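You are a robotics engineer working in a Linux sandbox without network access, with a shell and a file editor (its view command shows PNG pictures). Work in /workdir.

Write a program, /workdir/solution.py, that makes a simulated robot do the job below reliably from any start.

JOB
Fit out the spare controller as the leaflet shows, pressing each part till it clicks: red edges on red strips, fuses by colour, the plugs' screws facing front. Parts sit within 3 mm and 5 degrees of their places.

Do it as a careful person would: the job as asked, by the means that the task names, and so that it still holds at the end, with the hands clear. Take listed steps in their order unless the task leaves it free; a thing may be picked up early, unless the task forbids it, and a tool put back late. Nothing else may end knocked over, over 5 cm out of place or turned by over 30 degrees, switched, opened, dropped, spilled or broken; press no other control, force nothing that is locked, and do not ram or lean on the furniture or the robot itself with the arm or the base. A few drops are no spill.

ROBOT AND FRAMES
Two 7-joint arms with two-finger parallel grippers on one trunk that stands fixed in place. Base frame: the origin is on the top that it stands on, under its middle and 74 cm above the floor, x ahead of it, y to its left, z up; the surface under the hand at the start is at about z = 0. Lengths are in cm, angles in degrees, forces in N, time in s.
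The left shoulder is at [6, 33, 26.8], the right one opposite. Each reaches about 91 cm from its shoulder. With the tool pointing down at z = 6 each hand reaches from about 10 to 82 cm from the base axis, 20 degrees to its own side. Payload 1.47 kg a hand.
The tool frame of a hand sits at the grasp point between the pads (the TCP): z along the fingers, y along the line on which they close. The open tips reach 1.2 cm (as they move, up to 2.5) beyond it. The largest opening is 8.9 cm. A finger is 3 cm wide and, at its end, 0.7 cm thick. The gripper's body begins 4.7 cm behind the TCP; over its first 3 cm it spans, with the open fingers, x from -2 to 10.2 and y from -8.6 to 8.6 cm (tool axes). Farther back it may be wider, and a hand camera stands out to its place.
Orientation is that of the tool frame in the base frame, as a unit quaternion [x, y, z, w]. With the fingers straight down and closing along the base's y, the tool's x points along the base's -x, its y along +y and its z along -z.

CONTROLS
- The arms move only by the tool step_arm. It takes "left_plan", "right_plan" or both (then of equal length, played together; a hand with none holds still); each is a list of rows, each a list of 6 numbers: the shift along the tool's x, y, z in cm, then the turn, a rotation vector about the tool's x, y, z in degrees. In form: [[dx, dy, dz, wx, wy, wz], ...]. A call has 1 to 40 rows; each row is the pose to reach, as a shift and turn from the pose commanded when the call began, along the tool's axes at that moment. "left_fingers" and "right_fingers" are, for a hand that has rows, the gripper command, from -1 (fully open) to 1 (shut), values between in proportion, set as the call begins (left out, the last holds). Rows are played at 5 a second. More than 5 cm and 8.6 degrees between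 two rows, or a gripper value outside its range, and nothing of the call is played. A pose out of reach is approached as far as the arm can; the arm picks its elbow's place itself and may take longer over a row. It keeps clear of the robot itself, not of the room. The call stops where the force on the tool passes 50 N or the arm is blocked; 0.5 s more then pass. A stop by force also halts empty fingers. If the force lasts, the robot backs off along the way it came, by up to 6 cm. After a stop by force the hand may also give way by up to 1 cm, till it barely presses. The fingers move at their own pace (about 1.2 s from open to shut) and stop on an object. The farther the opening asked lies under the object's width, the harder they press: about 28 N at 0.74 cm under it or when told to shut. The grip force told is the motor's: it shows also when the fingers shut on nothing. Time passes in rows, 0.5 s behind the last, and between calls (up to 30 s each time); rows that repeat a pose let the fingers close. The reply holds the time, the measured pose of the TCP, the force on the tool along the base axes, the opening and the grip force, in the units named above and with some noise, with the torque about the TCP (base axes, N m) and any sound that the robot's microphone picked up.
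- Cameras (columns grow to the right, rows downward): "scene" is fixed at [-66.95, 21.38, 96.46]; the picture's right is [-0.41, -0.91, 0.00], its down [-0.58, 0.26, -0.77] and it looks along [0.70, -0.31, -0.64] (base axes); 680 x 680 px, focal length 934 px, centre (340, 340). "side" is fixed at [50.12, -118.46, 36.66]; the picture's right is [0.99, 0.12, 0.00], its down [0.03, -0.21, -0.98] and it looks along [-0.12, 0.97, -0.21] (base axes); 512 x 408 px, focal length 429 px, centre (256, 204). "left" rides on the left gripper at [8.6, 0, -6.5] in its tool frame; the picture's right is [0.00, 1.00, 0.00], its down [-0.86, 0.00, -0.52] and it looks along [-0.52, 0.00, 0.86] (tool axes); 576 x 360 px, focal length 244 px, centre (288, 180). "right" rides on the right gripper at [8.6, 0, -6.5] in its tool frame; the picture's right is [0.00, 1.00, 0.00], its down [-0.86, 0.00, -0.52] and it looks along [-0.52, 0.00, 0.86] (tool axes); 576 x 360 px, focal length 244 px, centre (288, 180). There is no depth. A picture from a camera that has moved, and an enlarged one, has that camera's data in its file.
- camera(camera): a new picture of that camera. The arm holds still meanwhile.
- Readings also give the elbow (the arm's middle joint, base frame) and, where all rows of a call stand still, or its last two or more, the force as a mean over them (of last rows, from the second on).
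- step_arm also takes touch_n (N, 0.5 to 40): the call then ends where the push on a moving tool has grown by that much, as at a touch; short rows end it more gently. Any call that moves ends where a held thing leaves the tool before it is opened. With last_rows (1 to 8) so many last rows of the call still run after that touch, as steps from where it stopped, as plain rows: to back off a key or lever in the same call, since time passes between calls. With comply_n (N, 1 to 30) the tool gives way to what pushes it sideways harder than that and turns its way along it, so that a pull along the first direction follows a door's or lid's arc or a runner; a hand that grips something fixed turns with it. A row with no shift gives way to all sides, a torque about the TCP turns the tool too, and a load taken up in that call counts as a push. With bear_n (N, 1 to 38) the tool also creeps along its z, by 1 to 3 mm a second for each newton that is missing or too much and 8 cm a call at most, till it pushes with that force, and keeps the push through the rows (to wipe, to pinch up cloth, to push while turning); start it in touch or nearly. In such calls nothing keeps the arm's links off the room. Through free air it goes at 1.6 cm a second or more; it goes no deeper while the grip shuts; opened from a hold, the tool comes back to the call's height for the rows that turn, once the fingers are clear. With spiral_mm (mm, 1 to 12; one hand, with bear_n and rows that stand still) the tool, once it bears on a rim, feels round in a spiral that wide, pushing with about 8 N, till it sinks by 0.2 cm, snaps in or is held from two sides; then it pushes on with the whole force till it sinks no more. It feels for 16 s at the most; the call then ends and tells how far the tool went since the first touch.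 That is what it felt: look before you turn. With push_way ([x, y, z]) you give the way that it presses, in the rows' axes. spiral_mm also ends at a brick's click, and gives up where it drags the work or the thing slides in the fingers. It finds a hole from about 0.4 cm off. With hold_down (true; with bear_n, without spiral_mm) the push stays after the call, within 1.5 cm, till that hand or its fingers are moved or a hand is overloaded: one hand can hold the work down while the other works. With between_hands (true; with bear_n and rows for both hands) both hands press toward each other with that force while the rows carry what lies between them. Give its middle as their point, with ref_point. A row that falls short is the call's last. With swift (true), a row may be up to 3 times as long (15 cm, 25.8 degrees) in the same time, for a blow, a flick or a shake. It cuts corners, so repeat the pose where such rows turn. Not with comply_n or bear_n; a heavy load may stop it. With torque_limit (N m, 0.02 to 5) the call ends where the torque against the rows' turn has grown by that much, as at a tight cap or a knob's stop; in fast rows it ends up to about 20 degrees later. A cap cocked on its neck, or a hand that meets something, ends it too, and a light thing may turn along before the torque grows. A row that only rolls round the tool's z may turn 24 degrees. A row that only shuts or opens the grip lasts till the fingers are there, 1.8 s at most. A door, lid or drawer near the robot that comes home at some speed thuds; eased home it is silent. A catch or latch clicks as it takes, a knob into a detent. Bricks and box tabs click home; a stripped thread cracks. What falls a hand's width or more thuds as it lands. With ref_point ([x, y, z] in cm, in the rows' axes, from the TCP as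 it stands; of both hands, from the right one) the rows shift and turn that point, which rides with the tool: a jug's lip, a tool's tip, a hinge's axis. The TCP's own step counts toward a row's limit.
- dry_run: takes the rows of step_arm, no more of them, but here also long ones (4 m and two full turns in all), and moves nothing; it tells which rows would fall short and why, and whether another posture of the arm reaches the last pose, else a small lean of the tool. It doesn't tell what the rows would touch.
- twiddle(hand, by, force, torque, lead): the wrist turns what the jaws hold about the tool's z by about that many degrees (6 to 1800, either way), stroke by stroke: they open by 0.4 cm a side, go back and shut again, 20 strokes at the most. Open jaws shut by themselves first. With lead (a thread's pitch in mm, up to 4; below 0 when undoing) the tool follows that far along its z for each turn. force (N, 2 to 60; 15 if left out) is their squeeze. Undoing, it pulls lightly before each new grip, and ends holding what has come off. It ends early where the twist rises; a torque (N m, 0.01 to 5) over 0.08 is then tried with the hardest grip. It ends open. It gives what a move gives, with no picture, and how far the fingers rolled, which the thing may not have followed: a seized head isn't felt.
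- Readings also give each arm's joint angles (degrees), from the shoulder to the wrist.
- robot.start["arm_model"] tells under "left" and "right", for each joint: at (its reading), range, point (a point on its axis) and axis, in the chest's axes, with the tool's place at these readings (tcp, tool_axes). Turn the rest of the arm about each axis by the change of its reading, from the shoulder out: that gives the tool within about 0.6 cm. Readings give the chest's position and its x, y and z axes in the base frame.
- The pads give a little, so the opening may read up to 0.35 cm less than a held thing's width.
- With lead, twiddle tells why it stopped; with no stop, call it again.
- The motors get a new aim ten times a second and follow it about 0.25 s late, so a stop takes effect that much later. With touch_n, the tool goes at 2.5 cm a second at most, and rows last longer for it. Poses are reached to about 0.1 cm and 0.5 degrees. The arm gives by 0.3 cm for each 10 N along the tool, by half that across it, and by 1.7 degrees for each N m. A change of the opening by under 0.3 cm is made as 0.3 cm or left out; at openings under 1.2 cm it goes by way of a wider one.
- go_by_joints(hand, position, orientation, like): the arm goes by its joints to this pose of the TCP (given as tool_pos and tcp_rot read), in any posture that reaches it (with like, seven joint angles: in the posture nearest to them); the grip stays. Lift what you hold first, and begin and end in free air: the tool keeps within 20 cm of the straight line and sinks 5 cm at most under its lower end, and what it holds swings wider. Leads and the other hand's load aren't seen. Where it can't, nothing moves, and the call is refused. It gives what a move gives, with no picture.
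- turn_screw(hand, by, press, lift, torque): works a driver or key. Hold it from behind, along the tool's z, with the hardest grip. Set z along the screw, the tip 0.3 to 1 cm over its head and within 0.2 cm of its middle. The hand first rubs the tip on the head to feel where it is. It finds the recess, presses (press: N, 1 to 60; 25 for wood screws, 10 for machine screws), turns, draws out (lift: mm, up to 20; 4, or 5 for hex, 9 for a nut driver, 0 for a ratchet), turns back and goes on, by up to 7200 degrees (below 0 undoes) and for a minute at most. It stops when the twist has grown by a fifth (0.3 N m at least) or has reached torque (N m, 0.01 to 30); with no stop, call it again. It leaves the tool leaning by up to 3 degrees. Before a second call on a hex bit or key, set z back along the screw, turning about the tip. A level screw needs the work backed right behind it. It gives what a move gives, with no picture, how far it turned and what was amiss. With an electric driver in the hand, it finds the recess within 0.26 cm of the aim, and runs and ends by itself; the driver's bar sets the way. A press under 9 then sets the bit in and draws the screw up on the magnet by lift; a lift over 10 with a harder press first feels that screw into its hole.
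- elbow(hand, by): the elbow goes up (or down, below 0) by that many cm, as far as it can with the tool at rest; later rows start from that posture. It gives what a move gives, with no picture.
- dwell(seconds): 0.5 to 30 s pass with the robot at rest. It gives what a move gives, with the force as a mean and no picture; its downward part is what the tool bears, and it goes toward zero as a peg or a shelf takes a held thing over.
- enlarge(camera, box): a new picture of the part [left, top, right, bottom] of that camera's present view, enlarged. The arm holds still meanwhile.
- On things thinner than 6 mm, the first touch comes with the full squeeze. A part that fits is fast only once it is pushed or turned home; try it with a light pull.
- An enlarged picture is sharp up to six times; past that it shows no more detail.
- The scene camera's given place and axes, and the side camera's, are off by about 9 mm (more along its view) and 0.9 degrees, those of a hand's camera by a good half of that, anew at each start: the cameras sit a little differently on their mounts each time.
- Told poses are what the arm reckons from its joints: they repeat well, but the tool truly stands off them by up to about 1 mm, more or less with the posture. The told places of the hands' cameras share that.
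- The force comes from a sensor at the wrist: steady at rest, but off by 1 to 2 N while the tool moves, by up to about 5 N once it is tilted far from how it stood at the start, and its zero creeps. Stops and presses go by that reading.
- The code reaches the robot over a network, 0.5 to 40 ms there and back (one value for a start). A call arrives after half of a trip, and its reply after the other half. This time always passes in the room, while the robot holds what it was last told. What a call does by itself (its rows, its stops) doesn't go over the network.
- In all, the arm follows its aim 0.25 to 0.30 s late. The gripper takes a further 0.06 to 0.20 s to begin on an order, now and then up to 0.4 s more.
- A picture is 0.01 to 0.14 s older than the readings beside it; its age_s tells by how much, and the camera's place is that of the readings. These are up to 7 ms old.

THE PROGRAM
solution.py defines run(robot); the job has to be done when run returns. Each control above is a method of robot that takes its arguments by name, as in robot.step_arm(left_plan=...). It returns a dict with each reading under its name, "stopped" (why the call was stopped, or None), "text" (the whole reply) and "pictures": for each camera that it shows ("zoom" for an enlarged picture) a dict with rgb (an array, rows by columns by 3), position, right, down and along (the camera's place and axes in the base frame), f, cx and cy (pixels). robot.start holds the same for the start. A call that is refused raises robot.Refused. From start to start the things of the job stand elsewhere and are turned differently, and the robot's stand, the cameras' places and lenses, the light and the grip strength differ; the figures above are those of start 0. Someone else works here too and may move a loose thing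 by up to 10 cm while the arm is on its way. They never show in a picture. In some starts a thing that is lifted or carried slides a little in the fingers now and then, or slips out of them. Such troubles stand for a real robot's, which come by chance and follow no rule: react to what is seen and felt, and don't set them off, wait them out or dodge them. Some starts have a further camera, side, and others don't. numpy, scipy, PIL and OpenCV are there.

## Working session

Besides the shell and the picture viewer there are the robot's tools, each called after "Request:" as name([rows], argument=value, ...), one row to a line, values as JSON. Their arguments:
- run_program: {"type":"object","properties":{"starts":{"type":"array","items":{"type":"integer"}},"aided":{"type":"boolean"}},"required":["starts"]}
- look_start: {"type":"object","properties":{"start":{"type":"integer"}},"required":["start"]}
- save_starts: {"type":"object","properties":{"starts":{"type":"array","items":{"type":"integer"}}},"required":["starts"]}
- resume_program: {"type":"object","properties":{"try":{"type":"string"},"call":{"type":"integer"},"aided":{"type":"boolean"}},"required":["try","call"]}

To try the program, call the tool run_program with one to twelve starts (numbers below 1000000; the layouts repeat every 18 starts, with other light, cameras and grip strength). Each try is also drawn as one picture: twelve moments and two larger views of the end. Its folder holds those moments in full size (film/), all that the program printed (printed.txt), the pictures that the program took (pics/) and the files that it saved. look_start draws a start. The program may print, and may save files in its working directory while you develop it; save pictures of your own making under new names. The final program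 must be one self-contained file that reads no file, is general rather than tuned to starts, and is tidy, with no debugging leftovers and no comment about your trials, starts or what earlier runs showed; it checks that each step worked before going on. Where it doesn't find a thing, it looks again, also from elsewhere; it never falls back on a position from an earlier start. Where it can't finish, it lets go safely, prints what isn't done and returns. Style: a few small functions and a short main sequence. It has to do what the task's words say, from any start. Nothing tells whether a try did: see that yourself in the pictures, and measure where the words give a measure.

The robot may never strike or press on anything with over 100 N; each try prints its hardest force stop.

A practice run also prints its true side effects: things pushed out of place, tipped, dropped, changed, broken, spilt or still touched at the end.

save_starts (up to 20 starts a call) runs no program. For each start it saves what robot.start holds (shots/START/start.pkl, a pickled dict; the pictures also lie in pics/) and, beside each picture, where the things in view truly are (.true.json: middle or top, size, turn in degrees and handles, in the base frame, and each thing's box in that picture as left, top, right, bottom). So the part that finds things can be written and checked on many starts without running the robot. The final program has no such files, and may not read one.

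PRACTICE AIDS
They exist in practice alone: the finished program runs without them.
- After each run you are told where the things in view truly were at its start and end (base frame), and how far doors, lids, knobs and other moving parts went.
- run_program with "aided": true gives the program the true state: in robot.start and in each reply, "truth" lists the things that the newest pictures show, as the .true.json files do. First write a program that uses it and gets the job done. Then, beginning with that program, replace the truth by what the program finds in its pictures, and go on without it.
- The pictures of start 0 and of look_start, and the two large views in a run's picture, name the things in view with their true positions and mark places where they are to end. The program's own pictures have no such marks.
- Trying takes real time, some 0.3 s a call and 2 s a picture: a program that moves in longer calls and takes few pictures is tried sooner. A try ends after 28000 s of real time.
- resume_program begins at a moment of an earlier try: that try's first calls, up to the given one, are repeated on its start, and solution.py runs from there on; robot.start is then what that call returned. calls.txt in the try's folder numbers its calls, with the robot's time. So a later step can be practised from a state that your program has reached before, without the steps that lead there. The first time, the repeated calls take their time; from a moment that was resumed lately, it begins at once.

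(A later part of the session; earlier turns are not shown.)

View /workdir/v/m.png

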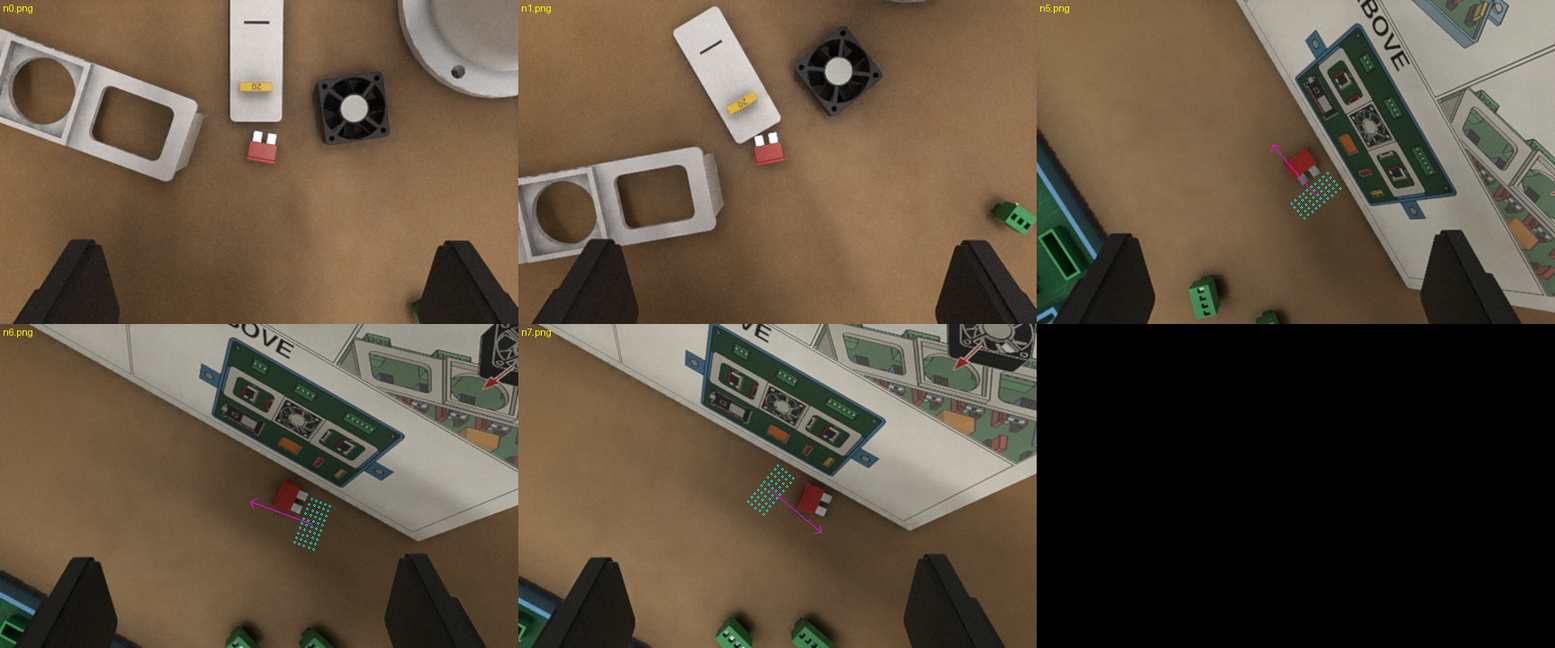

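```bash
cd /workdir && ls && wc -l src/*.py && cat src/h_handling.py
```

```text
__pycache__
ba.py
brief.sh
build.py
cal005.npy
cal005b.npy
calchk.py
ck.py
dev.py
drops.py
ed.py
eng.py
exp
grasp_stats.py
kin.py
lib.py
mfit.py
mfit2.py
mfit3.py
mont.py
o.sh
off.py
ortho.py
pf.py
pics
plan.py
rec.py
rec2.py
runs
shots
show.sh
solution.py
src
start0
summ.py
summ2.py
t.py
t1.py
truths.py
v
why.py
  123 src/a_geometry.py
   93 src/b_models.py
   77 src/b_parts.py
  272 src/c_arm.py
  267 src/d_vision.py
   65 src/e_cell.py
  141 src/f_survey.py
  160 src/g_finding.py
  360 src/h_handling.py
  182 src/i_fitting.py
 1740 total
# ---------------------------------------------------------------- picking, passing and fitting

STILL = [[0] * 6]


def tilt(tool):
    return np.degrees(np.arccos(np.clip(-tool[2, 2], -1, 1)))


def backed(tool, height):
    """The tool drawn back along its fingers till it is that much higher."""
    return tool @ shift(0, 0, height / tool[2, 2])


def measure(arm, part, pose, spread, views, at_controller):
    """A part's pose, within `spread` along and about the tool's axes: as the first picture shows it, or against the controller."""
    cell, model, pivot = arm.cell, part.model, arm.pose
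    pivot[:3, 3] = carry(pose, model.middle)
    hands = [(finger_model(arm.opening), arm.pose) for arm in cell.arms]

    def about(values):
        return pivot @ twist(values) @ inv(pivot)

    def sights(values):
        slide, *errors = values.reshape(-1, 6)
        listed = []
        for view, error in zip(views, errors):
            eye = inv(view.pose) @ about(error)
            part, fingers = (model, eye @ about(slide) @ pose), [(m, eye @ about(slide * [0, 1, 0, 0, 0, 0]) @ p) for m, p in hands]
            board, *fitted = [(m, eye @ p) for m, p in cell.assembly()]
            listed.append((view, *part, fingers + [board, *fitted] * at_controller))
            listed += [(view, *board, [part, *fingers, *fitted])] * at_controller
        return listed

    looseness = [[.12] * 3 + [.15] * 3 if at_controller or k else [.01] * 6 for k in range(len(views))]
    values, shares = fit(sights, np.r_[spread, np.ravel(looseness)], (30, 18, 10, 5, 3, 3))
    dev.P('track', values.reshape(-1, 6).round(2).tolist(), shares)  # dev
    dev.overlay(sights(values), outline, 'track')  # dev
    return about(values[:6]) @ pose if shares[0] > .3 else None


def track(arm, views, at_controller=False):
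    """Brings up to date where the held part sits in the fingers."""
    pose = measure(arm, arm.part, arm.pose @ arm.held, [.3, .15, .15, 1.5, 4, 1.5], views, at_controller)
    if pose is None:
        raise Trouble(f"the {arm.part.name} isn't where it should be in the fingers")
    arm.held = inv(arm.pose) @ pose
    if len(arm.part.seats) == 1:
        margin = facing(views, arm.part.model, pose, [(finger_model(hand.opening), hand.pose) for hand in arm.cell.arms] + arm.cell.assembly())
        dev.P('facing', arm.part.name, len(views), at_controller, '%.3f' % margin)  # dev
        if margin < -.15 and at_controller:
            arm.held = arm.held @ turn("z", 180)
            raise Trouble(f"the {arm.part.name} faces the wrong way")


def fitting_ways(arm, part, held):
    """The ways for a hand to stand over the part's seat, as (cost, the tool's pose once the part is in, posture)."""
    goals = [arm.cell.board @ seat @ inv(held) for seat in part.seats]
    ways = arm.options([shift(0, 0, 5.2) @ goal for goal in goals], margin=.8, other=False, opening=3)
    return [(cost, goals[k], q) for cost, k, q in ways[:6] if arm.can_advance(q, goals[k], 4)]


def hands_gap(giver, giver_width, taker, taker_width):
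    """The room between the fingers of two hands in these poses; 0 if the grippers' bodies come close."""
    one, two = [(PALM, finger_model(round(width + 1.2, 1), .6)) for width in (giver_width, taker_width)]
    gaps = [[a.distance(carry(inv(giver) @ taker, b.skin(1.5 if b is PALM else .4))).min() for a in one] for b in two]
    return gaps[1][1] * (min(gaps[0] + gaps[1][:1]) > .8)


def taking_grips(giver, part, held, width, gap=.35):
    """The grips by which the other hand can take a part over and fit it, as (cost, grip)."""
    grips = [grip for grip in part.top if hands_gap(inv(held), width, grip.tool @ shift(0, 0, -.25), grip.width) > gap]
    ways = [(grip, fitting_ways(giver.other, part, inv(grip.tool))) for grip in grips]
    return sorted(((grip.cost + way[0][0], grip) for grip, way in ways if way), key=lambda pair: pair[0])


def finger_room(cell, tool, width, cluttered):
    """How much wider than the part the fingers have room to be on the bench; 0 if too little."""
    for spare in (1.4, 1, .6):
        points = carry(tool, np.vstack([finger_model(round(width + spare, 1), spare / 2 - .2).skin(.35), PALM.skin(1.5)]))
        low = points[points[:, 2] < 7]
        touches = (all(shape.distance(carry(inv(pose), low + [0, 0, .16])).min() < .12 for shape in (model.hull, model)) for model, pose in cell.assembly())
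        if low[:, 2].min() > -.3 and not cluttered(low) and not any(touches):
            return spare
    return 0


def pinch(model, tips):
    """The middle and width of what fingers close on, with their tips at a pose in the model's frame, and a cost; or None.

    It costs to cover little of the part, to bear on pins, and to close on a width that a small error would change.
    """
    def between_pads(shape, margin):
        x, y, z = carry(inv(tips), shape.skin(.15)).T
        return y[(abs(x) < 1.55 + margin) & (z < margin)]

    surely, maybe = between_pads(model.body, -.25), between_pads(model, .12)
    if not len(surely) or not 1 < np.ptp(maybe) < min(FULL_OPENING - 2, np.ptp(between_pads(model, -.25)) + .5):
        return None
    cost = 3 * (1 - len(surely) / len(model.body.skin(.15))) + 3 * (np.ptp(maybe) - np.ptp(surely) > .2)
    return (maybe.max() + maybe.min()) / 2, np.ptp(maybe), cost


def loose_grips(cell, part, pose):
    """Grips that only serve to shift a part, the best first: across any fairly level axis, askew, leaning, off its middle or high up."""
    middle, corners, floor, grips = carry(pose, part.model.middle), carry(pose, part.model.corners), cell.floor(.15), []
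    usual = [abs(grip.tool[:3, 1]).argmax() for grip in part.top + part.low]
    slopes = np.degrees(np.arcsin(np.clip(pose[2, :3], -1, 1)))
    for axis, skew, cant, lean in itertools.product(np.flatnonzero(abs(slopes) < 37), row(5, 18), row(3, 15), row(9, 13)):
        level = shift(*middle[:2], 0) @ turn("z", heading(pose[:3, axis]) + 90 + skew)
        slant = turn("x", cant - slopes[axis]) @ turn("y", lean) @ DOWN
        span = round(min(np.ptp(corners @ (level @ slant)[:3, 1]), FULL_OPENING - 2) + .6, 1)
        fingers = finger_model(span, .1).skin(.35) - [0, 0, tip_length(span)]
        for aside in row(11, .36):
            tips = level @ shift(aside, 0, 0) @ slant
            points = carry(tips, fingers[fingers[:, 2] > -3])
            lowest = (floor(points) - points[:, 2]).max()
            for lift in {max(lowest, height - points[:, 2].min()) for height in (middle[2] - .8, corners[:, 2].max() - .9)}:
                pads = inv(pose) @ shift(0, 0, lift) @ tips
                centre, width, cost = pinch(part.model, pads) or (0, 0, 0)
                cost += tilt(tips) / 25 + abs(cant) / 10 + abs(skew) / 15 + abs(aside) / 3 + (axis not in usual)
                grips += [Grip(pads @ shift(0, centre, -tip_length(width)) @ turn("z", flip), width, cost) for flip in (0, 180) if width]
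    return sorted(grips, key=lambda grip: grip.cost + cell.random.random() * cell.setbacks)


def picking_ways(cell, part, pose, cluttered, grips):
    """The ways to pick a part up by one of the grips, as (cost, arm, grip, opening, posture), the best first."""
    spares = [finger_room(cell, pose @ grip.tool, grip.width, cluttered) for grip in grips]
    roomy = [(grip, grip.width + spare, grip.cost + 2 * (1.4 - spare)) for grip, spare in zip(grips, spares) if spare]
    if not roomy:
        return []
    (grips, openings, costs), ways = zip(*roomy), []
    for arm in cell.arms:
        postures = {}
        for cost, k, q in arm.options([backed(pose @ grip.tool, LIFT) for grip in grips], costs, .8, False, min(openings)):
            if k not in postures and len(postures) < 8 and arm.can_advance(q, pose @ grips[k].tool, openings[k]):
                postures[k] = cost, q
        for k, (cost, q) in postures.items():
            grip, held = grips[k], inv(grips[k].tool)
            onward = fitting_ways(arm, part, held) if grip in part.top else taking_grips(arm, part, held, grip.width) if grip in part.low else [[0]]
            ways += [(cost + way[0], arm, grip, openings[k], q) for way in onward[:1]]
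    return sorted(ways, key=lambda way: way[0])


def grasp(arm, part, pose, grip):
    """From above the grip, checks that the part is still there, goes down, shuts the fingers on it and lifts it."""
    arm.move(backed(pose @ grip.tool, 4.5))
    view = arm.picture(carry(pose, part.model.middle), 1.5 + 1.5 * norm(part.model.size))
    dev.keep(view, 'hover', part=part.name, pose=pose)  # dev
    others = [(finger_model(arm.opening), arm.pose), *arm.cell.assembly()]
    seen, share = settle([view], part.model, pose, [.2, .2, .03, 1, 1, 3], others, (20, 10, 5, 3, 3))
    dev.P('hover', arm.side, untwist(inv(pose) @ seen).round(2), 'share %.2f' % share, 'tilt %.0f' % tilt(arm.pose))  # dev
    if share < .33:
        raise Trouble(f"the {part.name} is no longer where it was")
    corners = carry(seen @ grip.tool, finger_model(grip.width).corners)
    lowest = (corners[:, 2] - np.minimum(arm.cell.floor()(corners), PCB_TOP)).min()
    tool = shift(0, 0, max(0, -lowest)) @ seen @ grip.tool
    arm.line_up(backed(tool, 2.5))
    if lowest < .12:
        arm.move(backed(tool, -.35), pace=.25, touch_n=2)
        dev.P('table at', carry(arm.pose, finger_model(arm.opening).corners)[:, 2].min())  # dev
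        arm.move(shift(0, 0, .07) @ arm.target)
    else:
        arm.move(tool, pace=.5, touch_n=4)
    if norm((tool - arm.pose)[:3, 3]) > .4:
        raise Trouble(f"the fingers met something beside the {part.name}")
    loose = grip not in part.top + part.low
    leeway = .35 * grip.width if loose else .3
    arm.fingers(grip.width - leeway - .5)
    dev.P('grasp', arm.opening, grip.width, arm.read('finger_force'), arm.read('wrist_force'))  # dev
    if abs(arm.opening - grip.width + .1) > leeway:
        arm.fingers(grip.width + .7)
        raise Trouble(f"the fingers missed the {part.name}")
    arm.fingers(0)
    held = inv(arm.pose) @ seen
    if loose and not arm.move(backed(arm.target, 1), pace=.4, touch_n=8):
        arm.fingers(grip.width + .7)
        raise Trouble(f"the {part.name} is caught")
    arm.part, arm.held = part, held
    arm.cell.forget(carry(seen, part.model.middle))
    arm.move(backed(tool, LIFT), pace=1.5)


def free_places(cell, radius):
    """Places on the bench, handy for both arms, that lay bare that far round."""
    room, places = cell.room[::3, ::3].ravel(), BENCH[::3, ::3].reshape(-1, 3)
    for sighting in cell.sightings:
        room = np.minimum(room, norm(places - sighting.place, axis=1) - 1)
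    room = np.minimum(room, np.min([model.distance(carry(inv(pose), places + [0, 0, 10])) - 5 for model, pose in cell.tall], 0))
    awkward = sum(abs(norm(places - hand.base, axis=1) - 42) ** 2 / 200 for hand in cell.arms) + np.maximum(0, radius + 3 - room)
    return [places[k] for k in np.argsort(awkward) if room[k] > radius][:12]


def put_down(arm, former=None):
    """Sets the held part down on a free place: lying as in its former pose, or else as suits the hand."""
    cell, part = arm.cell, arm.part
    rests = part.rests if former is None else [part.model.lying(former)]
    tool = min((rest @ inv(arm.held) for rest in rests), key=tilt)
    radius = norm(part.model.size[:2]) / 2 + 2.5
    for place in free_places(cell, radius):
        goals = [shift(*place) @ turn("z", angle) @ tool for angle in range(0, 360, 30)]
        ways = arm.options([shift(0, 0, LIFT) @ goal for goal in goals], other=False)
        goal = next((goals[k] for _, k, q in ways[:6] if arm.can_advance(q, goals[k], arm.opening + 1.5) and arm.go(q)), None)
        if goal is None:
            continue
        view = arm.picture()
        disc = place + np.array([p for p in itertools.product(row(9, radius / 4), row(9, radius / 4), [0]) if norm(p) <= radius])
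        hand = [(m, inv(view.pose) @ p) for m, p in ((finger_model(arm.opening), arm.pose), (part.model.hull, arm.pose @ arm.held))]
        shown = cast(hand, view.rays(view.project(disc)))[0] > 100
        dev.P('put down', place, (view.lookup(~view.bench, disc) & shown).sum(), shown.sum())  # dev
        if (view.lookup(~view.bench, disc) & shown).sum() > 4:
            continue
        arm.move(shift(0, 0, 2) @ goal)
        arm.move(shift(0, 0, -.7) @ goal, pace=.3, touch_n=2.5)
        arm.part = None
        arm.fingers(min(arm.opening + 1.5, FULL_OPENING))
        arm.move(backed(arm.target, LIFT), pace=1.5)
        cell.expect(part, place)
        return
    raise Trouble(f"there is no place to put the {part.name} down")


def take(part, pose, ways):
    """Picks the part up in the first of the ways that a hand can get to. Returns that arm and its grip, or None."""
    dev.P('ways', ['%.1f %s %s %.1f' % (c, a.side[0], 'top' if g in part.top else 'low' if g in part.low else 'loose', o - g.width) for c, a, g, o, q in ways][:4])  # dev
    for _, arm, grip, opening, posture in ways[:8]:
        arm.fingers(opening)
        if arm.go(posture):
            grasp(arm, part, pose, grip)
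            return arm, grip
    return None, None


def relocate(cell, part, pose, cluttered):
    """Moves a part to a free place."""
    grips = loose_grips(cell, part, pose)
    for first in range(0, len(grips), 200):
        arm, _ = take(part, pose, picking_ways(cell, part, pose, cluttered, grips[first:first + 200]))
        if arm:
            return put_down(arm, pose)
    raise Trouble(f"no hand can get at the {part.name}")


def nudges(cell, part, pose, cluttered):
    """Ways to push a hemmed-in part toward the open with the shut fingers, as (cost, the tool's pose beside it, the push)."""
    skin, floor, found = carry(pose, part.model.body.skin(.3)), cell.floor(), []
    foot, compass = np.c_[skin[:, :2], np.full(len(skin), skin[:, 2].min() + .3)], [turn("z", angle)[:3, 0] for angle in range(0, 360, 20)]
    tips = finger_model(0).skin(.35)
    tips = tips[tips[:, 2] > 0]

    def blocked(way):
        return cluttered(foot + way) or (floor(foot + way) > foot[:, 2]).mean() > (floor(foot) > foot[:, 2]).mean()

    def crowding(way):
        return sum(blocked(way + reach * side) for side in compass for reach in (1, 2))

    for way in compass:
        reach = len(list(itertools.takewhile(lambda reach: not blocked(reach * way), (1, 2, 3, 4))))
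        gain = crowding(0) - crowding(reach * way)
        for skew, aside in itertools.product(range(0, 180, 30), row(5, .6)) if gain > 0 else ():
            line = shift(*skin.mean(0)[:2], 0) @ turn("z", heading(way)) @ shift(0, aside, 0)
            tool = turn("z", skew) @ DOWN @ shift(0, 0, -tip_length(0))
            ahead, points = carry(inv(line), skin), carry(tool, tips)
            gaps = (ahead[:, :1] - points[:, 0])[abs(ahead[:, 1:2] - points[:, 1]) < .3]
            tool = line @ shift(gaps.min(initial=0) - .4, 0, 0) @ tool
            push = (reach + .4) * way
            tool[2, 3] += max(floor(carry(tool, tips) + push * share).max() for share in row(5, .25) + .5) + .07
            if len(gaps) and tool[2, 3] - tip_length(0) < skin[:, 2].max() - .3:
                found.append((abs(aside) + (skew % 90 > 0) - gain / 3, tool, push))
    dev.P('nudges', crowding(0), len(found))  # dev
    return sorted(found, key=lambda nudge: nudge[0] + cell.random.random() * cell.setbacks / 2)


def nudge(cell, part, pose, cluttered):
    """Pushes a part that lies hemmed in toward the open. False if there is no way to."""
    for _, tool, push in nudges(cell, part, pose, cluttered):
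        if any(cluttered(carry(tool, finger_model(0).skin(.35)) + push * share) for share in (0, .5, 1)):
            continue
        tools = [tool, tool @ turn("z", 180)]
        for arm in sorted(cell.arms, key=lambda arm: abs(norm(tool[:3, 3] - arm.base) - 40)):
            for _, k, q in arm.options([backed(tool, LIFT) for tool in tools], 0, .8, False, 1)[:3]:
                if arm.can_advance(q, tools[k], 1) and arm.can_advance(q, shift(*push) @ tools[k], 1) and arm.go(q):
                    arm.fingers(0)
                    arm.line_up(backed(tools[k], 2.5))
                    arm.move(backed(tools[k], -.2), pace=.25, touch_n=2)
                    dev.P('nudge', arm.side, untwist(tool).round(1), push.round(1), arm.pose[2, 3] - tool[2, 3])  # dev
                    if arm.pose[2, 3] < tool[2, 3] + .3:
                        arm.move(shift(0, 0, .1) @ arm.target)
                        arm.move(shift(*push) @ arm.target, pace=.25, touch_n=6)
                        arm.move(shift(*-.3 * push / norm(push)) @ arm.target)
                    arm.rise()
                    cell.expect(part, carry(pose, part.model.middle) + push * .7)
                    return True
    return False


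def pick(cell, part):
    """Picks the part up so that it can be fitted; if it lies badly for that, moves it to a better place first."""
    for moves in range(4):
        pose, cluttered = locate(cell, part)
        grips = [grip for grip in part.top + part.low if tilt(pose @ grip.tool) < 33]
        arm, grip = take(part, pose, picking_ways(cell, part, pose, cluttered, grips))
        if arm:
            return arm if grip in part.top else hand_over(arm)
        if moves or cell.setbacks < 2 or not nudge(cell, part, pose, cluttered):
            relocate(cell, part, pose, cluttered)
    raise Trouble(f"the {part.name} doesn't come to lie well")


def meetings(giver, grip):
    """Postures in which the hands can pass the held part, as (cost, giver's posture, taker's posture), the best first."""
    cell, taker, rng = giver.cell, giver.other, np.random.default_rng(0)
    poses = np.tile(np.eye(4), (6000, 1, 1))
    poses[:, :3, :3] = Rotation.from_quat(rng.normal(size=(6000, 4))).as_matrix()
    poses[:, :3, 3] = rng.uniform((18, -22, 10), (42, 22, 16), (6000, 3))
    costs = np.maximum(0, 16 - norm(poses[:, :2, 3] - cell.board[:2, 3], axis=1)) / 8 + poses[:, 2, 3] / 10
    tools = poses @ inv(giver.held), poses @ grip.tool @ shift(0, 0, -3.5)
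    for arm, tool in zip((giver, taker), tools):
        easy = tool[:, :3, 3] - arm.base - [0, 0, 45]
        costs += 3 * (1 - (tool[:, :3, 2] * easy).sum(1) / norm(easy, axis=1))
    found = []
    for chosen in np.argsort(costs)[:160].reshape(4, -1):
        for cost, k, q in giver.options(tools[0][chosen], costs[chosen], 2, other=False):
            if len(found) < 4 and all(chosen[k] != way[3] for way in found):
                found += [(cost + extra, q, p, chosen[k]) for extra, _, p in taker.options([tools[1][chosen[k]]], other=q, opening=grip.width + 1.2)[:1]
                          if taker.can_advance(p, poses[chosen[k]] @ grip.tool, 4)]
        if found:
            break
    return sorted(found, key=lambda way: way[0])


def hand_over(giver):
    """Passes the held part to the other hand, which takes it by its top; returns that arm."""
    taker, part, width = giver.other, giver.part, giver.opening
    for _, grip in taking_grips(giver, part, giver.held, width) or taking_grips(giver, part, giver.held, width, .2):
        taker.fingers(grip.width + 1.2)
        if any(giver.go(q) and taker.travel(p) for _, q, p, _ in meetings(giver, grip)):
            break
    else:
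        raise Trouble(f"the hands find no way to pass the {part.name}")
    middle = carry(giver.pose @ giver.held, part.model.middle)
    track(giver, [arm.picture(middle, 2.5 + norm(part.model.size)) for arm in (taker, giver)])
    shallower = [grip.tool @ shift(0, 0, -back) for back in (0, .1, .2, .3, .4)]
    tool = next((tool for tool in shallower if hands_gap(inv(giver.held), width, tool, grip.width) > .18), None)
    if tool is None:
        raise Trouble(f"too little of the {part.name} stands out of the fingers")
    pose = giver.pose @ giver.held
    taker.move(pose @ tool @ shift(0, 0, -1.6))
    taker.move(pose @ tool, pace=.4, touch_n=3)
    if norm((pose @ tool - taker.pose)[:3, 3]) > .25:
        raise Trouble("the hands met")
    held = inv(taker.pose) @ pose
    taker.fingers(0)
    dev.P('take', taker.opening, grip.width, taker.read('wrist_force'), giver.read('wrist_force'), untwist(inv(grip.tool) @ tool))  # dev
    if abs(taker.opening - grip.width + .1) > .3:
        raise Trouble(f"the other hand missed the {part.name}")
    taker.part, taker.held, giver.part = part, held, None
    giver.fingers(width + 1.2)
    giver.move(giver.target @ shift(0, 0, -6), pace=1.5)
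    return taker
```

```bash
cd /workdir && cat src/i_fitting.py
```

```text
# ---------------------------------------------------------------- fitting a part

ROCKING = [[0, 0, 0, *1.6 * turn("z", 60 * k)[:3, 0]] for k in range(24)] + STILL * 4      # walks tight pins in


def focus(part, seat):
    """The point that the cameras look at while a part goes in."""
    return carry(seat, part.model.middle * [1, 1, 0] + [0, 0, part.depth + .45])


def watch(arm, seat):
    """Brings the other hand's camera to where it sees the held part's foot over the seat. Returns the arms that see it."""
    part, hover = arm.part, shift(0, 0, arm.part.depth + .45) @ seat
    foot = carry(hover, part.model.corners[part.model.corners[:, 2] < part.depth + .1])
    screens = [(model, hover @ inv(arm.held)) for model in (PALM, finger_model(arm.opening))] + arm.cell.assembly()
    sides = heading(arm.pose[:3, 0]) + np.array([0, 30, -30, 55, -55, 125, -125, 150, -150])
    arm.other.fingers(FULL_OPENING)
    watching = arm.other.aim(focus(part, seat), 28, (35, 42), sides, (0, 90, 180, 270), lambda camera: 6 * hidden(screens, camera, foot))
    dev.P('watch', watching, 'hidden %.2f' % (hidden(screens, arm.other.pose @ CAMERA, foot)), 'own %.2f' % (hidden(screens, hover @ inv(arm.held) @ CAMERA, foot)), 'bearing %.0f' % ((heading((arm.other.pose @ CAMERA)[:3, 2]) - sides[0] + 180) % 360 - 180))  # dev
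    return [arm, arm.other] if watching else [arm]


def bear(arm, force, rows=STILL * 7, **options):
    """Pushes straight down, giving way to the sides unless told otherwise."""
    arm.step(rows, bear_n=force, push_way=(-arm.pose[2, :3]).tolist(), **options or dict(comply_n=1))
    dev.P('  bear', force, int(rows is ROCKING), options, untwist(inv(arm.cell.board) @ arm.pose @ (arm.held if arm.part else np.eye(4)))[:3].round(2), arm.read('wrist_force'), 't=%.0f' % arm.cell.state['time'])  # dev


def press(arm, forces):
    """Pushes harder and harder till the part clicks, then once more."""
    for force in forces:
        bear(arm, force)
        if arm.cell.clicked:
            bear(arm, force)
            break


def seat_views(eyes, part, seat):
    return [eye.picture(focus(part, seat), 3 + norm(part.model.size)) for eye in eyes]


def work_in(arm, rim, spiral):
    """Pushes the held part in from the tool's height `rim`; rocks it if it is tight, and feels round if it stays up. True if it is in."""
    def sunk(depth):
        return arm.cell.clicked or arm.pose[2, 3] < rim - depth

    bear(arm, 5)
    bear(arm, 15)
    for force in (13, 15, 17):
        if force == 15 and not sunk(.2):
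            bear(arm, 11, spiral_mm=spiral)
        if not sunk(arm.part.depth - .2):
            bear(arm, force, ROCKING, comply_n=2)
    return sunk(.2)


def enter(arm, eyes, seat):
    """Lines the held part up over its seat and works it in. Raises Trouble if it stays on the rim."""
    part = arm.part
    rim = shift(0, 0, part.depth) @ seat
    for spiral in (2, 3, 4):
        for _ in range(2):
            arm.move(shift(0, 0, .45) @ rim @ inv(arm.held))
            track(arm, seat_views(eyes, part, seat), at_controller=True)
        dev.checkpoint(arm.cell, part, 'hover')  # dev
        tool = rim @ inv(arm.held)
        arm.line_up(shift(0, 0, .2) @ tool)
        dev.P('lined', untwist(inv(seat) @ arm.pose @ arm.held).round(2), 'rim', part.depth, 'seat', untwist(inv(arm.cell.board) @ seat)[:3])  # dev
        if work_in(arm, tool[2, 3], spiral):
            return
        arm.rise(1)
    raise Trouble(f"the {part.name} doesn't go into its socket")


def press_on_top(arm, part, pose):
    """Presses with the finger tips on the part; on a long part they stand apart, to keep it level."""
    tool = shift(*carry(pose, part.pad)) @ turn("z", heading(arm.pose[:3, 1]) - 90) @ DOWN @ shift(0, 0, -tip_length(part.span))
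    arm.fingers(part.span)
    arm.line_up(shift(0, 0, 1.2) @ tool)
    arm.move(shift(0, 0, -.5) @ tool, pace=.2, touch_n=3)
    press(arm, (22,) if arm.cell.clicked else (15, 22, 28, 33, 38))
    bear(arm, 2)
    arm.rise(5)
    arm.fingers(FULL_OPENING / 2 + 1)


def drive_home(arm, eyes, part, seat):
    """Looks at a part that the hand has left in its socket, and presses it till it has clicked and sits flush."""
    for tries_left in (3, 2, 1, 0):
        pose = measure(arm, part, shift(0, 0, .3 * part.depth * (not arm.cell.clicked)) @ seat, [.05, .05, .2, 5, 5, 1], seat_views(eyes, part, seat), True)
        if pose is None:
            break
        proud = (carry(pose, part.model.corners) - carry(seat, part.model.corners))[:, 2]
        dev.P('seated', untwist(inv(seat) @ pose).round(2), 'proud %.2f' % proud.max(), arm.cell.clicked)  # dev
        if arm.cell.clicked and proud.max() < .17 or proud.min() > part.depth - .1 or not tries_left:
            break
        press_on_top(arm, part, pose)
    dev.P('FITTED', part.name, arm.cell.clicked, 't=%.0f' % arm.cell.state['time'])  # dev
    part.fitted = arm.cell.clicked
    if not part.fitted:
        part.left_at = pose
        raise Trouble(f"the {part.name} didn't click")


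def fit_part(arm):
    """Takes the held part to its seat and presses it till it clicks."""
    cell, part = arm.cell, arm.part
    goal = next((goal for _, goal, posture in fitting_ways(arm, part, arm.held) if arm.go(posture)), None)
    if goal is None:
        raise Trouble(f"the hand finds no way to the seat of the {part.name}")
    seat, cell.clicked = goal @ arm.held, False
    track(arm, [arm.picture(carry(arm.pose @ arm.held, part.model.middle), 3 + norm(part.model.size))])
    arm.move(shift(0, 0, part.depth + 1.5) @ seat @ inv(arm.held))
    eyes = watch(arm, seat)
    enter(arm, eyes, seat)
    press(arm, (15,) if cell.clicked else part.pushes)
    bear(arm, 2)
    arm.part = None
    arm.fingers(arm.opening + 1)
    arm.rise(5)
    drive_home(arm, eyes, part, seat)


# ---------------------------------------------------------------- the job

def clear_hands(cell):
    """Gets the hands out of a step that failed, and sets down what they hold."""
    for arm in sorted(cell.arms, key=lambda arm: arm.part is not None):
        if not arm.part:
            arm.fingers(min(arm.opening + 1, FULL_OPENING))
        if arm.pose[2, 3] < LIFT + 3 and tilt(arm.pose) < 50:
            arm.rise()
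        elif not arm.part and arm.other.part and norm((arm.pose - arm.other.pose)[:3, 3]) < 12:
            arm.move(arm.target @ shift(0, 0, -5))
        if arm.part:
            put_down(arm)


def uncover(cell, bridge):
    """Moves the fan bridge away if it stands astride the controller or right beside it."""
    pose, cluttered = locate(cell, bridge)
    if CONTROLLER.hull.distance(carry(inv(cell.board) @ pose, bridge.model.skin(1)) * [1, 1, 0]).min() < 1:
        relocate(cell, bridge, pose, cluttered)


def install(cell, part):
    fit_part(pick(cell, part))


def persist(step, cell, part):
    """Does a step with a part; starts it over after a mishap."""
    for cell.setbacks in range(10):
        try:
            if cell.setbacks:
                clear_hands(cell)
            else:
                take_reference(cell)
            return step(cell, part)
        except Trouble as trouble:
            print(f"{part.name}: {trouble}")
            dev.P('TROUBLE', part.name, trouble, 't=%.0f' % cell.state['time'])  # dev
    raise Trouble(f"the {part.name} could not be handled")


def run(robot):
    cell = Cell(robot)
    try:
        survey(cell)
        persist(uncover, cell, next(part for part in cell.parts if part.name == "fan bridge"))
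        for part in cell.parts:
            dev.checkpoint(cell, part)  # dev
            persist(install, cell, part)
    except Trouble as trouble:
        print(f"Stopped: {trouble}. Not fitted:", ", ".join(part.name for part in cell.parts if not part.fitted))
    finally:  # dev
        dev.save(board=cell.board)  # dev
    try:
        clear_hands(cell)
        for arm in cell.arms:
            arm.park()
    except Trouble as trouble:
        print(f"While leaving: {trouble}")
```

```bash
cd /workdir && cat src/a_geometry.py src/b_models.py src/b_parts.py
```

```text
"""Fits out the spare controller: drivers, processor, relay, fuses, plugs, fan bridge and fan.

Everything is modelled as coloured boxes. The hand cameras are calibrated on the controller, and a
part is located by fitting its model to enlarged pictures. A part that lies on its side is passed
from one hand to the other to bring it upright. Lengths are in cm, angles in degrees, and poses are
4 x 4 matrices in the base frame unless their name says otherwise.
"""
import collections
import functools
import itertools

import cv2
import numpy as np
from numpy.linalg import inv, norm
from scipy import ndimage
from scipy.optimize import least_squares
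from scipy.spatial.transform import Rotation


class Trouble(Exception):
    """A step could not be planned, or its check failed."""


# ---------------------------------------------------------------- poses and boxes

def shift(x, y, z):
    pose = np.eye(4)
    pose[:3, 3] = x, y, z
    return pose


def twist(six):
    """The pose given by a shift and a rotation vector."""
    pose = shift(*six[:3])
    pose[:3, :3] = Rotation.from_rotvec(six[3:], degrees=True).as_matrix()
    return pose


def untwist(pose):
    return np.r_[pose[:3, 3], Rotation.from_matrix(pose[:3, :3]).as_rotvec(degrees=True)]


def turn(axis, angle):
    return twist(angle * np.eye(6)[3 + "xyz".index(axis)])


def carry(pose, points):
    return points @ np.swapaxes(pose[..., :3, :3], -1, -2) + (pose[:3, 3] if pose.ndim == 2 else pose[:, None, :3, 3])


def heading(vector):
    return np.degrees(np.arctan2(vector[1], vector[0]))


PALETTE = dict(table=(135, 103, 72), red=(185, 50, 46), blue=(35, 80, 150), tray=(90, 150, 205),
               green=(65, 160, 95), pcb=(35, 90, 55), black=(42, 42, 42), white=(200, 200, 196),
               gold=(170, 135, 60), orange=(215, 115, 45), yellow=(212, 168, 42), metal=(170, 170, 168))
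COLOURS = list(PALETTE)


def box(colour, x, y, dx, dy, bottom, top):
    return [(COLOURS.index(colour), x - dx / 2, y - dy / 2, bottom, x + dx / 2, y + dy / 2, top)]


def boxes(colour, xs, ys, dx, dy, bottom, top):
    return [box(colour, x, y, dx, dy, bottom, top)[0] for x in xs for y in ys]


def walls(colour, x, y, outer, inner, bottom, top):
    """Four walls round a rectangular hole."""
    (ox, oy), (ix, iy) = outer, inner
    return (boxes(colour, x + BOTH * (ox + ix) / 4, [y], (ox - ix) / 2, oy, bottom, top)
            + boxes(colour, [x], y + BOTH * (oy + iy) / 4, ix, (oy - iy) / 2, bottom, top))


def row(count, pitch):
    return (np.arange(count) - (count - 1) / 2) * pitch


BOTH = row(2, 2)


class Model:
    """A rigid thing made of coloured boxes."""

    def __init__(self, pieces):
        pieces = np.array(pieces, float)
        self.colour, self.low, self.high = pieces[:, 0].astype(int), pieces[:, 1:4], pieces[:, 4:]
        self.middle = (self.low.min(0) + self.high.max(0)) / 2
        self.size = self.high.max(0) - self.low.min(0)
        self.corners = np.vstack([list(itertools.product(*zip(low, high))) for low, high in zip(self.low, self.high)])

    def hull(self):
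        """One box round it all."""
        return Model([[0, *self.low.min(0), *self.high.max(0)]])

    def body(self):
        """The model without its pins and labels."""
        return Model(np.c_[self.colour, self.low, self.high][(self.high - self.low).min(1) > .1])

    @functools.lru_cache
    def skin(self, spacing):
        """Points on the faces of all boxes."""
        points = []
        for low, high in zip(self.low, self.high):
            steps = [np.linspace(0, 1, int(np.ceil(length / spacing)) + 1) for length in high - low]
            grid = np.array(list(itertools.product(*steps)))
            points.append(low + grid[((grid == 0) | (grid == 1)).any(1)] * (high - low))
        return np.vstack(points)

    def lying(self, turned):
        """Its pose on the bench when turned in this way, with its middle over the origin."""
        return shift(*-carry(turned, self.middle)[:2], -carry(turned, self.corners)[:, 2].min()) @ turned

    def distance(self, points):
        """How far points lie outside the boxes (negative inside)."""
        best = np.full(points.shape[:-1], np.inf)
        for low, high in zip(self.low, self.high):
            out = np.maximum(low - points, points - high)
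            best = np.minimum(best, norm(np.maximum(out, 0), axis=-1) + np.minimum(out.max(-1), 0))
        return best
# ---------------------------------------------------------------- the things of the job
# The controller's frame has x to the right and y to the back, as in the leaflet's view from above.
# A part's frame is turned like the controller's once the part is fitted, with z = 0 at its lowest point.

PCB_TOP = 1.2
DRIVER_X = row(5, 2.8)
PLUG_X = {3: -5.6, 4: -0.8, 6: 5.0}
FUSE_X = dict(red=4.6, yellow=7.4)


def controller_model():
    z = PCB_TOP
    pieces = box("pcb", 0, 0, 17.3, 12.7, 0, z + .03) + walls("tray", 0, 0, (18, 13.4), (17.3, 12.7), 0, 1.58)
    pieces += boxes("tray", BOTH * 10.1, [0], 2.2, 2.4, 0, .4) + boxes("metal", DRIVER_X, [.8], .45, .45, z, 1.95)
    for colour, side in (("red", -1), ("black", 1)):
        pieces += boxes(colour, DRIVER_X + side * .635, [.8], .377, 2.144, z, 2.05)
        pieces += box(colour, -5.4, -4 + side * 1.27, 3.92, .377, z, 2.05)
        pieces += walls("black", .8 + side * .6, -4, (1.2, 2.1), (.135, 1.045), z, 2.2)
        pieces += walls("tray", side * 8.1, .8, (1.0, 4.19), (.44, 3.635), z, 2.2)
    for poles, x in PLUG_X.items():
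        pieces += walls("green", x, 5, (poles * .508 + .19, 1.095), (poles * .508 - .125, .775), z, 2.1)
    for colour, x in FUSE_X.items():
        pieces += walls("black", x, -4, (.745, 2.09), (.14, 1.52), z, 2.09) + box(colour, x, -4, 1.935, 3.23, z, z + .035)
    return Model(pieces)


def driver_model():
    return Model(box("red", -.637, 0, .286, 2.03, .58, 1.0) + box("black", .637, 0, .286, 2.03, .58, .83)
                 + box("white", .143, 0, 1.274, 2.03, .83, 1.0) + box("blue", 0, 0, .87, 1.3, 1.0, 2.29)
                 + boxes("gold", BOTH * .635, row(8, .254), .07, .07, 0, .58))


def processor_model():
    return Model(box("black", 0, 0, 4.99, 2.85, .84, 1.0) + box("red", 0, -1.27, 3.83, .33, .59, 1.01)
                 + box("black", 0, 1.27, 3.83, .26, .59, .84) + box("metal", .9, 0, 1.8, 1.6, 1.0, 1.3)
                 + box("metal", -2.25, 0, .69, .87, 1.0, 1.27) + boxes("gold", row(15, .254), BOTH * 1.27, .07, .07, 0, .59))


def relay_model():
    return Model(box("orange", 0, 0, 2.27, 1.72, .82, 3.19) + boxes("gold", BOTH * .6, BOTH * .3, .07, .36, 0, .82))


def fuse_model(colour):
    return Model(box(colour, 0, 0, .36, 1.78, .655, 1.71) + box(colour, 0, 0, .5, 1.88, 1.71, 1.885)
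                 + boxes("metal", [0], BOTH * .46, .07, .517, 0, .655))


def plug_model(poles):
    length, xs = poles * .508, row(poles, .508)
    return Model(box("green", 0, 0, length - .015, 1.285, .78, 2.06) + box("green", 0, 0, length - .19, .7, 0, .78)
                 + boxes("metal", xs, [-.69], .28, .1, 1.3, 1.58) + boxes("black", xs, [.105], .32, .4, 2.0, 2.063))


def bridge_model():
    return Model(boxes("white", BOTH * 8.1, [0], .37, 3.52, 0, 3.5) + boxes("white", BOTH * 7.8, [0], 1.02, 4.82, 3.5, 3.8)
                 + boxes("white", [0], BOTH * 1.98, 14.58, .86, 3.5, 3.8) + boxes("white", BOTH * 2.5, [0], 1.26, 3.1, 3.5, 3.8)
                 + walls("white", 0, 0, (4.68, 4.68), (4.08, 4.08), 3.8, 4.3))


def fan_model():
    return Model(box("black", 0, 0, 3.99, 3.99, 0, 1.48) + boxes("white", [0], [0], 1.45, .8, 1.48, 1.49)
                 + boxes("white", [0], [0], .8, 1.45, 1.48, 1.49))


CONTROLLER = controller_model()
LITTER = Model(box("table", 0, 0, 400, 400, -10, 4.4))     # the layer in which loose parts may lie
LEAFLET_HEIGHT, LEAFLET_SLOPE = 27, 1.95


# ---------------------------------------------------------------- the robot's own shape

DOWN = turn("y", 180)
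CAMERA = np.array([[0, -.856, -.517, 8.62], [1, 0, 0, 0], [0, -.517, .856, -6.5], [0, 0, 0, 1]])
FULL_OPENING = 8.9
MAST = Model(box("black", 0, 0, 9.8, 6, 0, 9) + box("black", 0, 0, 6, 9.8, 0, 9) + box("black", 0, 0, 8, 8, 0, 9)
             + box("black", -2, 0, 18.5, 5.4, 8.5, 12) + box("black", -2, 0, 6, 4.4, 12, 40) + box("black", -6, 0, 10, 6, 40, 90))
PALM = Model(box("white", 0, 0, 6.4, 9, -8, -4) + box("white", 0, 0, 7.6, 10.4, -18, -8)
             + box("black", -4.9, 0, 2.6, 3.6, -12.3, -8) + box("black", 8.9, 0, 3.4, 3.2, -10.2, -6.4))


def tip_length(opening):
    """How far the finger tips reach beyond the TCP; the linkage swings them forward as they shut."""
    return np.sqrt(5.5 ** 2 - (opening / 2 - .9) ** 2) - 3


@functools.lru_cache
def finger_model(opening, travel=0):
    """Both fingers; `travel` adds the room that each sweeps as it shuts."""
    half, tip = opening / 2, tip_length(opening)
    return Model(boxes("black", [0], BOTH * (half + .33 - travel / 2), 3.1, .66 + travel, tip - 4, tip)
                 + boxes("black", [0], BOTH * (half + 1), 1.6, .7, tip - 4, tip - .45)
                 + boxes("black", [0], BOTH * (half + 1.4), 3.1, 2.4, tip - 6.5, tip - 4)
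                 + boxes("black", [0], BOTH * (half + 3.3), 1.4, 1.6, tip - 9, tip - 4.5))
# ---------------------------------------------------------------- parts and ways to hold them

class Grip:
    """The tool's pose in the part's frame, and the width that the fingers close on."""

    def __init__(self, tool, width, cost):
        self.tool, self.width, self.cost = tool, width, cost


def grip_at(axis, width, tip, lean, flip, cost):
    """Fingers closing along the part's x or y, their tips at `tip`, leaning away from straight down."""
    tool = shift(*tip) @ turn("z", 90 * (axis == "x")) @ turn("y", lean) @ DOWN @ turn("z", 180 * flip)
    return Grip(tool @ shift(0, 0, -tip_length(width)), width, cost)


def top_grips(*ways):
    """Grips for fitting, from (axis, width, height of the tips), the best first."""
    return [grip_at(axis, width, (0, 0, height), 0, flip, k) for k, (axis, width, height) in enumerate(ways) for flip in (0, 1)]


def low_grips(ceiling, *ways, leans=(90, 105)):
    """Grips from the side or from below that leave the part free above `ceiling`, from (axis, width, reach past the middle)."""
    grips = []
    for (axis, width, reach), flip in itertools.product(ways, (0, 1)):
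        grips.append(grip_at(axis, width, (0, 0, ceiling), 180, flip, 1))
        for side, lean in itertools.product(BOTH, leans):
            tip = turn("z", 90 * (axis == "x")) @ shift(-side * reach, 0, ceiling) @ turn("y", side * lean) @ shift(side * 1.55, 0, 0)
            grips.append(grip_at(axis, width, tip[:3, 3], side * lean, flip, (lean - leans[0]) / 10))
    return grips


class Part:
    """A part: its seat on the controller, how deep it goes in, its ways to lie on the bench and to be held."""

    def __init__(self, name, colour, model, seat, depth, rests, top, low, symmetry=1, pad_x=0, span=0, pushes=(20, 24)):
        self.name, self.colour, self.model, self.depth, self.top, self.low = name, colour, model, depth, top, low
        self.pad = np.array([pad_x, 0, model.high[:, 2].max()])     # where finger tips may press on it ...
        self.span = span            # ... and how far apart
        self.pushes = pushes        # the forces with which it may be pressed while in the fingers
        self.seats = [shift(*seat) @ turn("z", 360 * k / symmetry) for k in range(symmetry)]
        self.rests = [model.lying(turn(axis, angle)) for axis, angle in rests]
        sizes = (model.high - model.low)[model.colour == COLOURS.index(colour)]
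        self.area = (sizes * np.roll(sizes, 1, 1)).sum() / 2    # how much of its colour shows, on average
        self.fitted = False
        self.left_at = None         # its pose, if it was left loose in its socket


def part_list():
    """The parts in the leaflet's order."""
    upright, upturned, sides = [("x", 0)], [("x", 180)], [("x", -90), ("x", 90), ("y", -90), ("y", 90)]
    parts = [Part(f"stepper driver {k + 1}", "blue", driver_model(), (x, .8, 1.47), .58,
                  [("y", -105), ("y", 105), ("x", -106), ("x", 106)] + upright + upturned,
                  top_grips(("y", 1.3, 1.15), ("y", 1.3, 1.5)), low_grips(1.2, ("y", 2.03, .5), ("x", 1.56, .7)))
             for k, x in enumerate(DRIVER_X)]
    parts.append(Part("processor board", "black", processor_model(), (-5.4, -4, 1.46), .59, upright + upturned,
                      top_grips(("x", 5.05, .42)), low_grips(1.1, ("y", 2.85, 0)), pad_x=-.3, pushes=()))
    parts.append(Part("relay", "orange", relay_model(), (.8, -4, 1.38), .82, sides[::2] + upright + upturned,
                      top_grips(("x", 2.27, 1.6), ("x", 2.27, 2.2), ("y", 1.72, 2.2)), low_grips(1.85, ("x", 2.27, .55), ("y", 1.72, .8)),
                      symmetry=2))
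    for colour, x in FUSE_X.items():
        fuse = Part(f"{colour} fuse", colour, fuse_model(colour), (x, -4, 1.435), .655, [("y", -87)],
                    top_grips(("y", 1.85, .9), ("y", 1.85, 1.42), ("x", .5, .9)), low_grips(1.2, ("y", 1.8, .2), leans=[87]), symmetry=2)
        fuse.rests.append(shift(0, 0, .5))
        parts.append(fuse)
    for poles, x in PLUG_X.items():
        length = poles * .508
        parts.append(Part(f"{poles}-pole plug", "green", plug_model(poles), (x, 5, 1.32), .78, upright + sides + upturned,
                          top_grips(("x", length, 1.05), ("x", length, 1.52), ("y", 1.3, 1.05)),
                          low_grips(1.27, ("x", length, .4), ("y", 1.3, length / 2 - .3))))
    by_deck = [grip_at("y", 4.82, (x, 0, 4.1), 180, flip, 1) for x in BOTH * 4.3 for flip in (0, 1)]
    by_deck += [Grip(shift(x, side * .9, 3.65) @ turn("x", side * 90) @ turn("z", flip) @ shift(0, 0, -tip_length(.3)), .3, 1)
                for x in BOTH * 4.8 for side in BOTH for flip in (0, 180)]
    parts.append(Part("fan bridge", "white", bridge_model(), (0, .8, 1.3), .9, upright + upturned + sides[:1],
                      top_grips(("y", 4.82, 3.15)), by_deck, symmetry=2, span=3.7))
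    parts.append(Part("fan", "black", fan_model(), (0, .8, 5.1), .5, upright + upturned,
                      top_grips(("x", 3.99, .7), ("y", 3.99, .7)), low_grips(1.2, ("x", 3.99, 0), ("y", 3.99, 0)), symmetry=4))
    return parts
```

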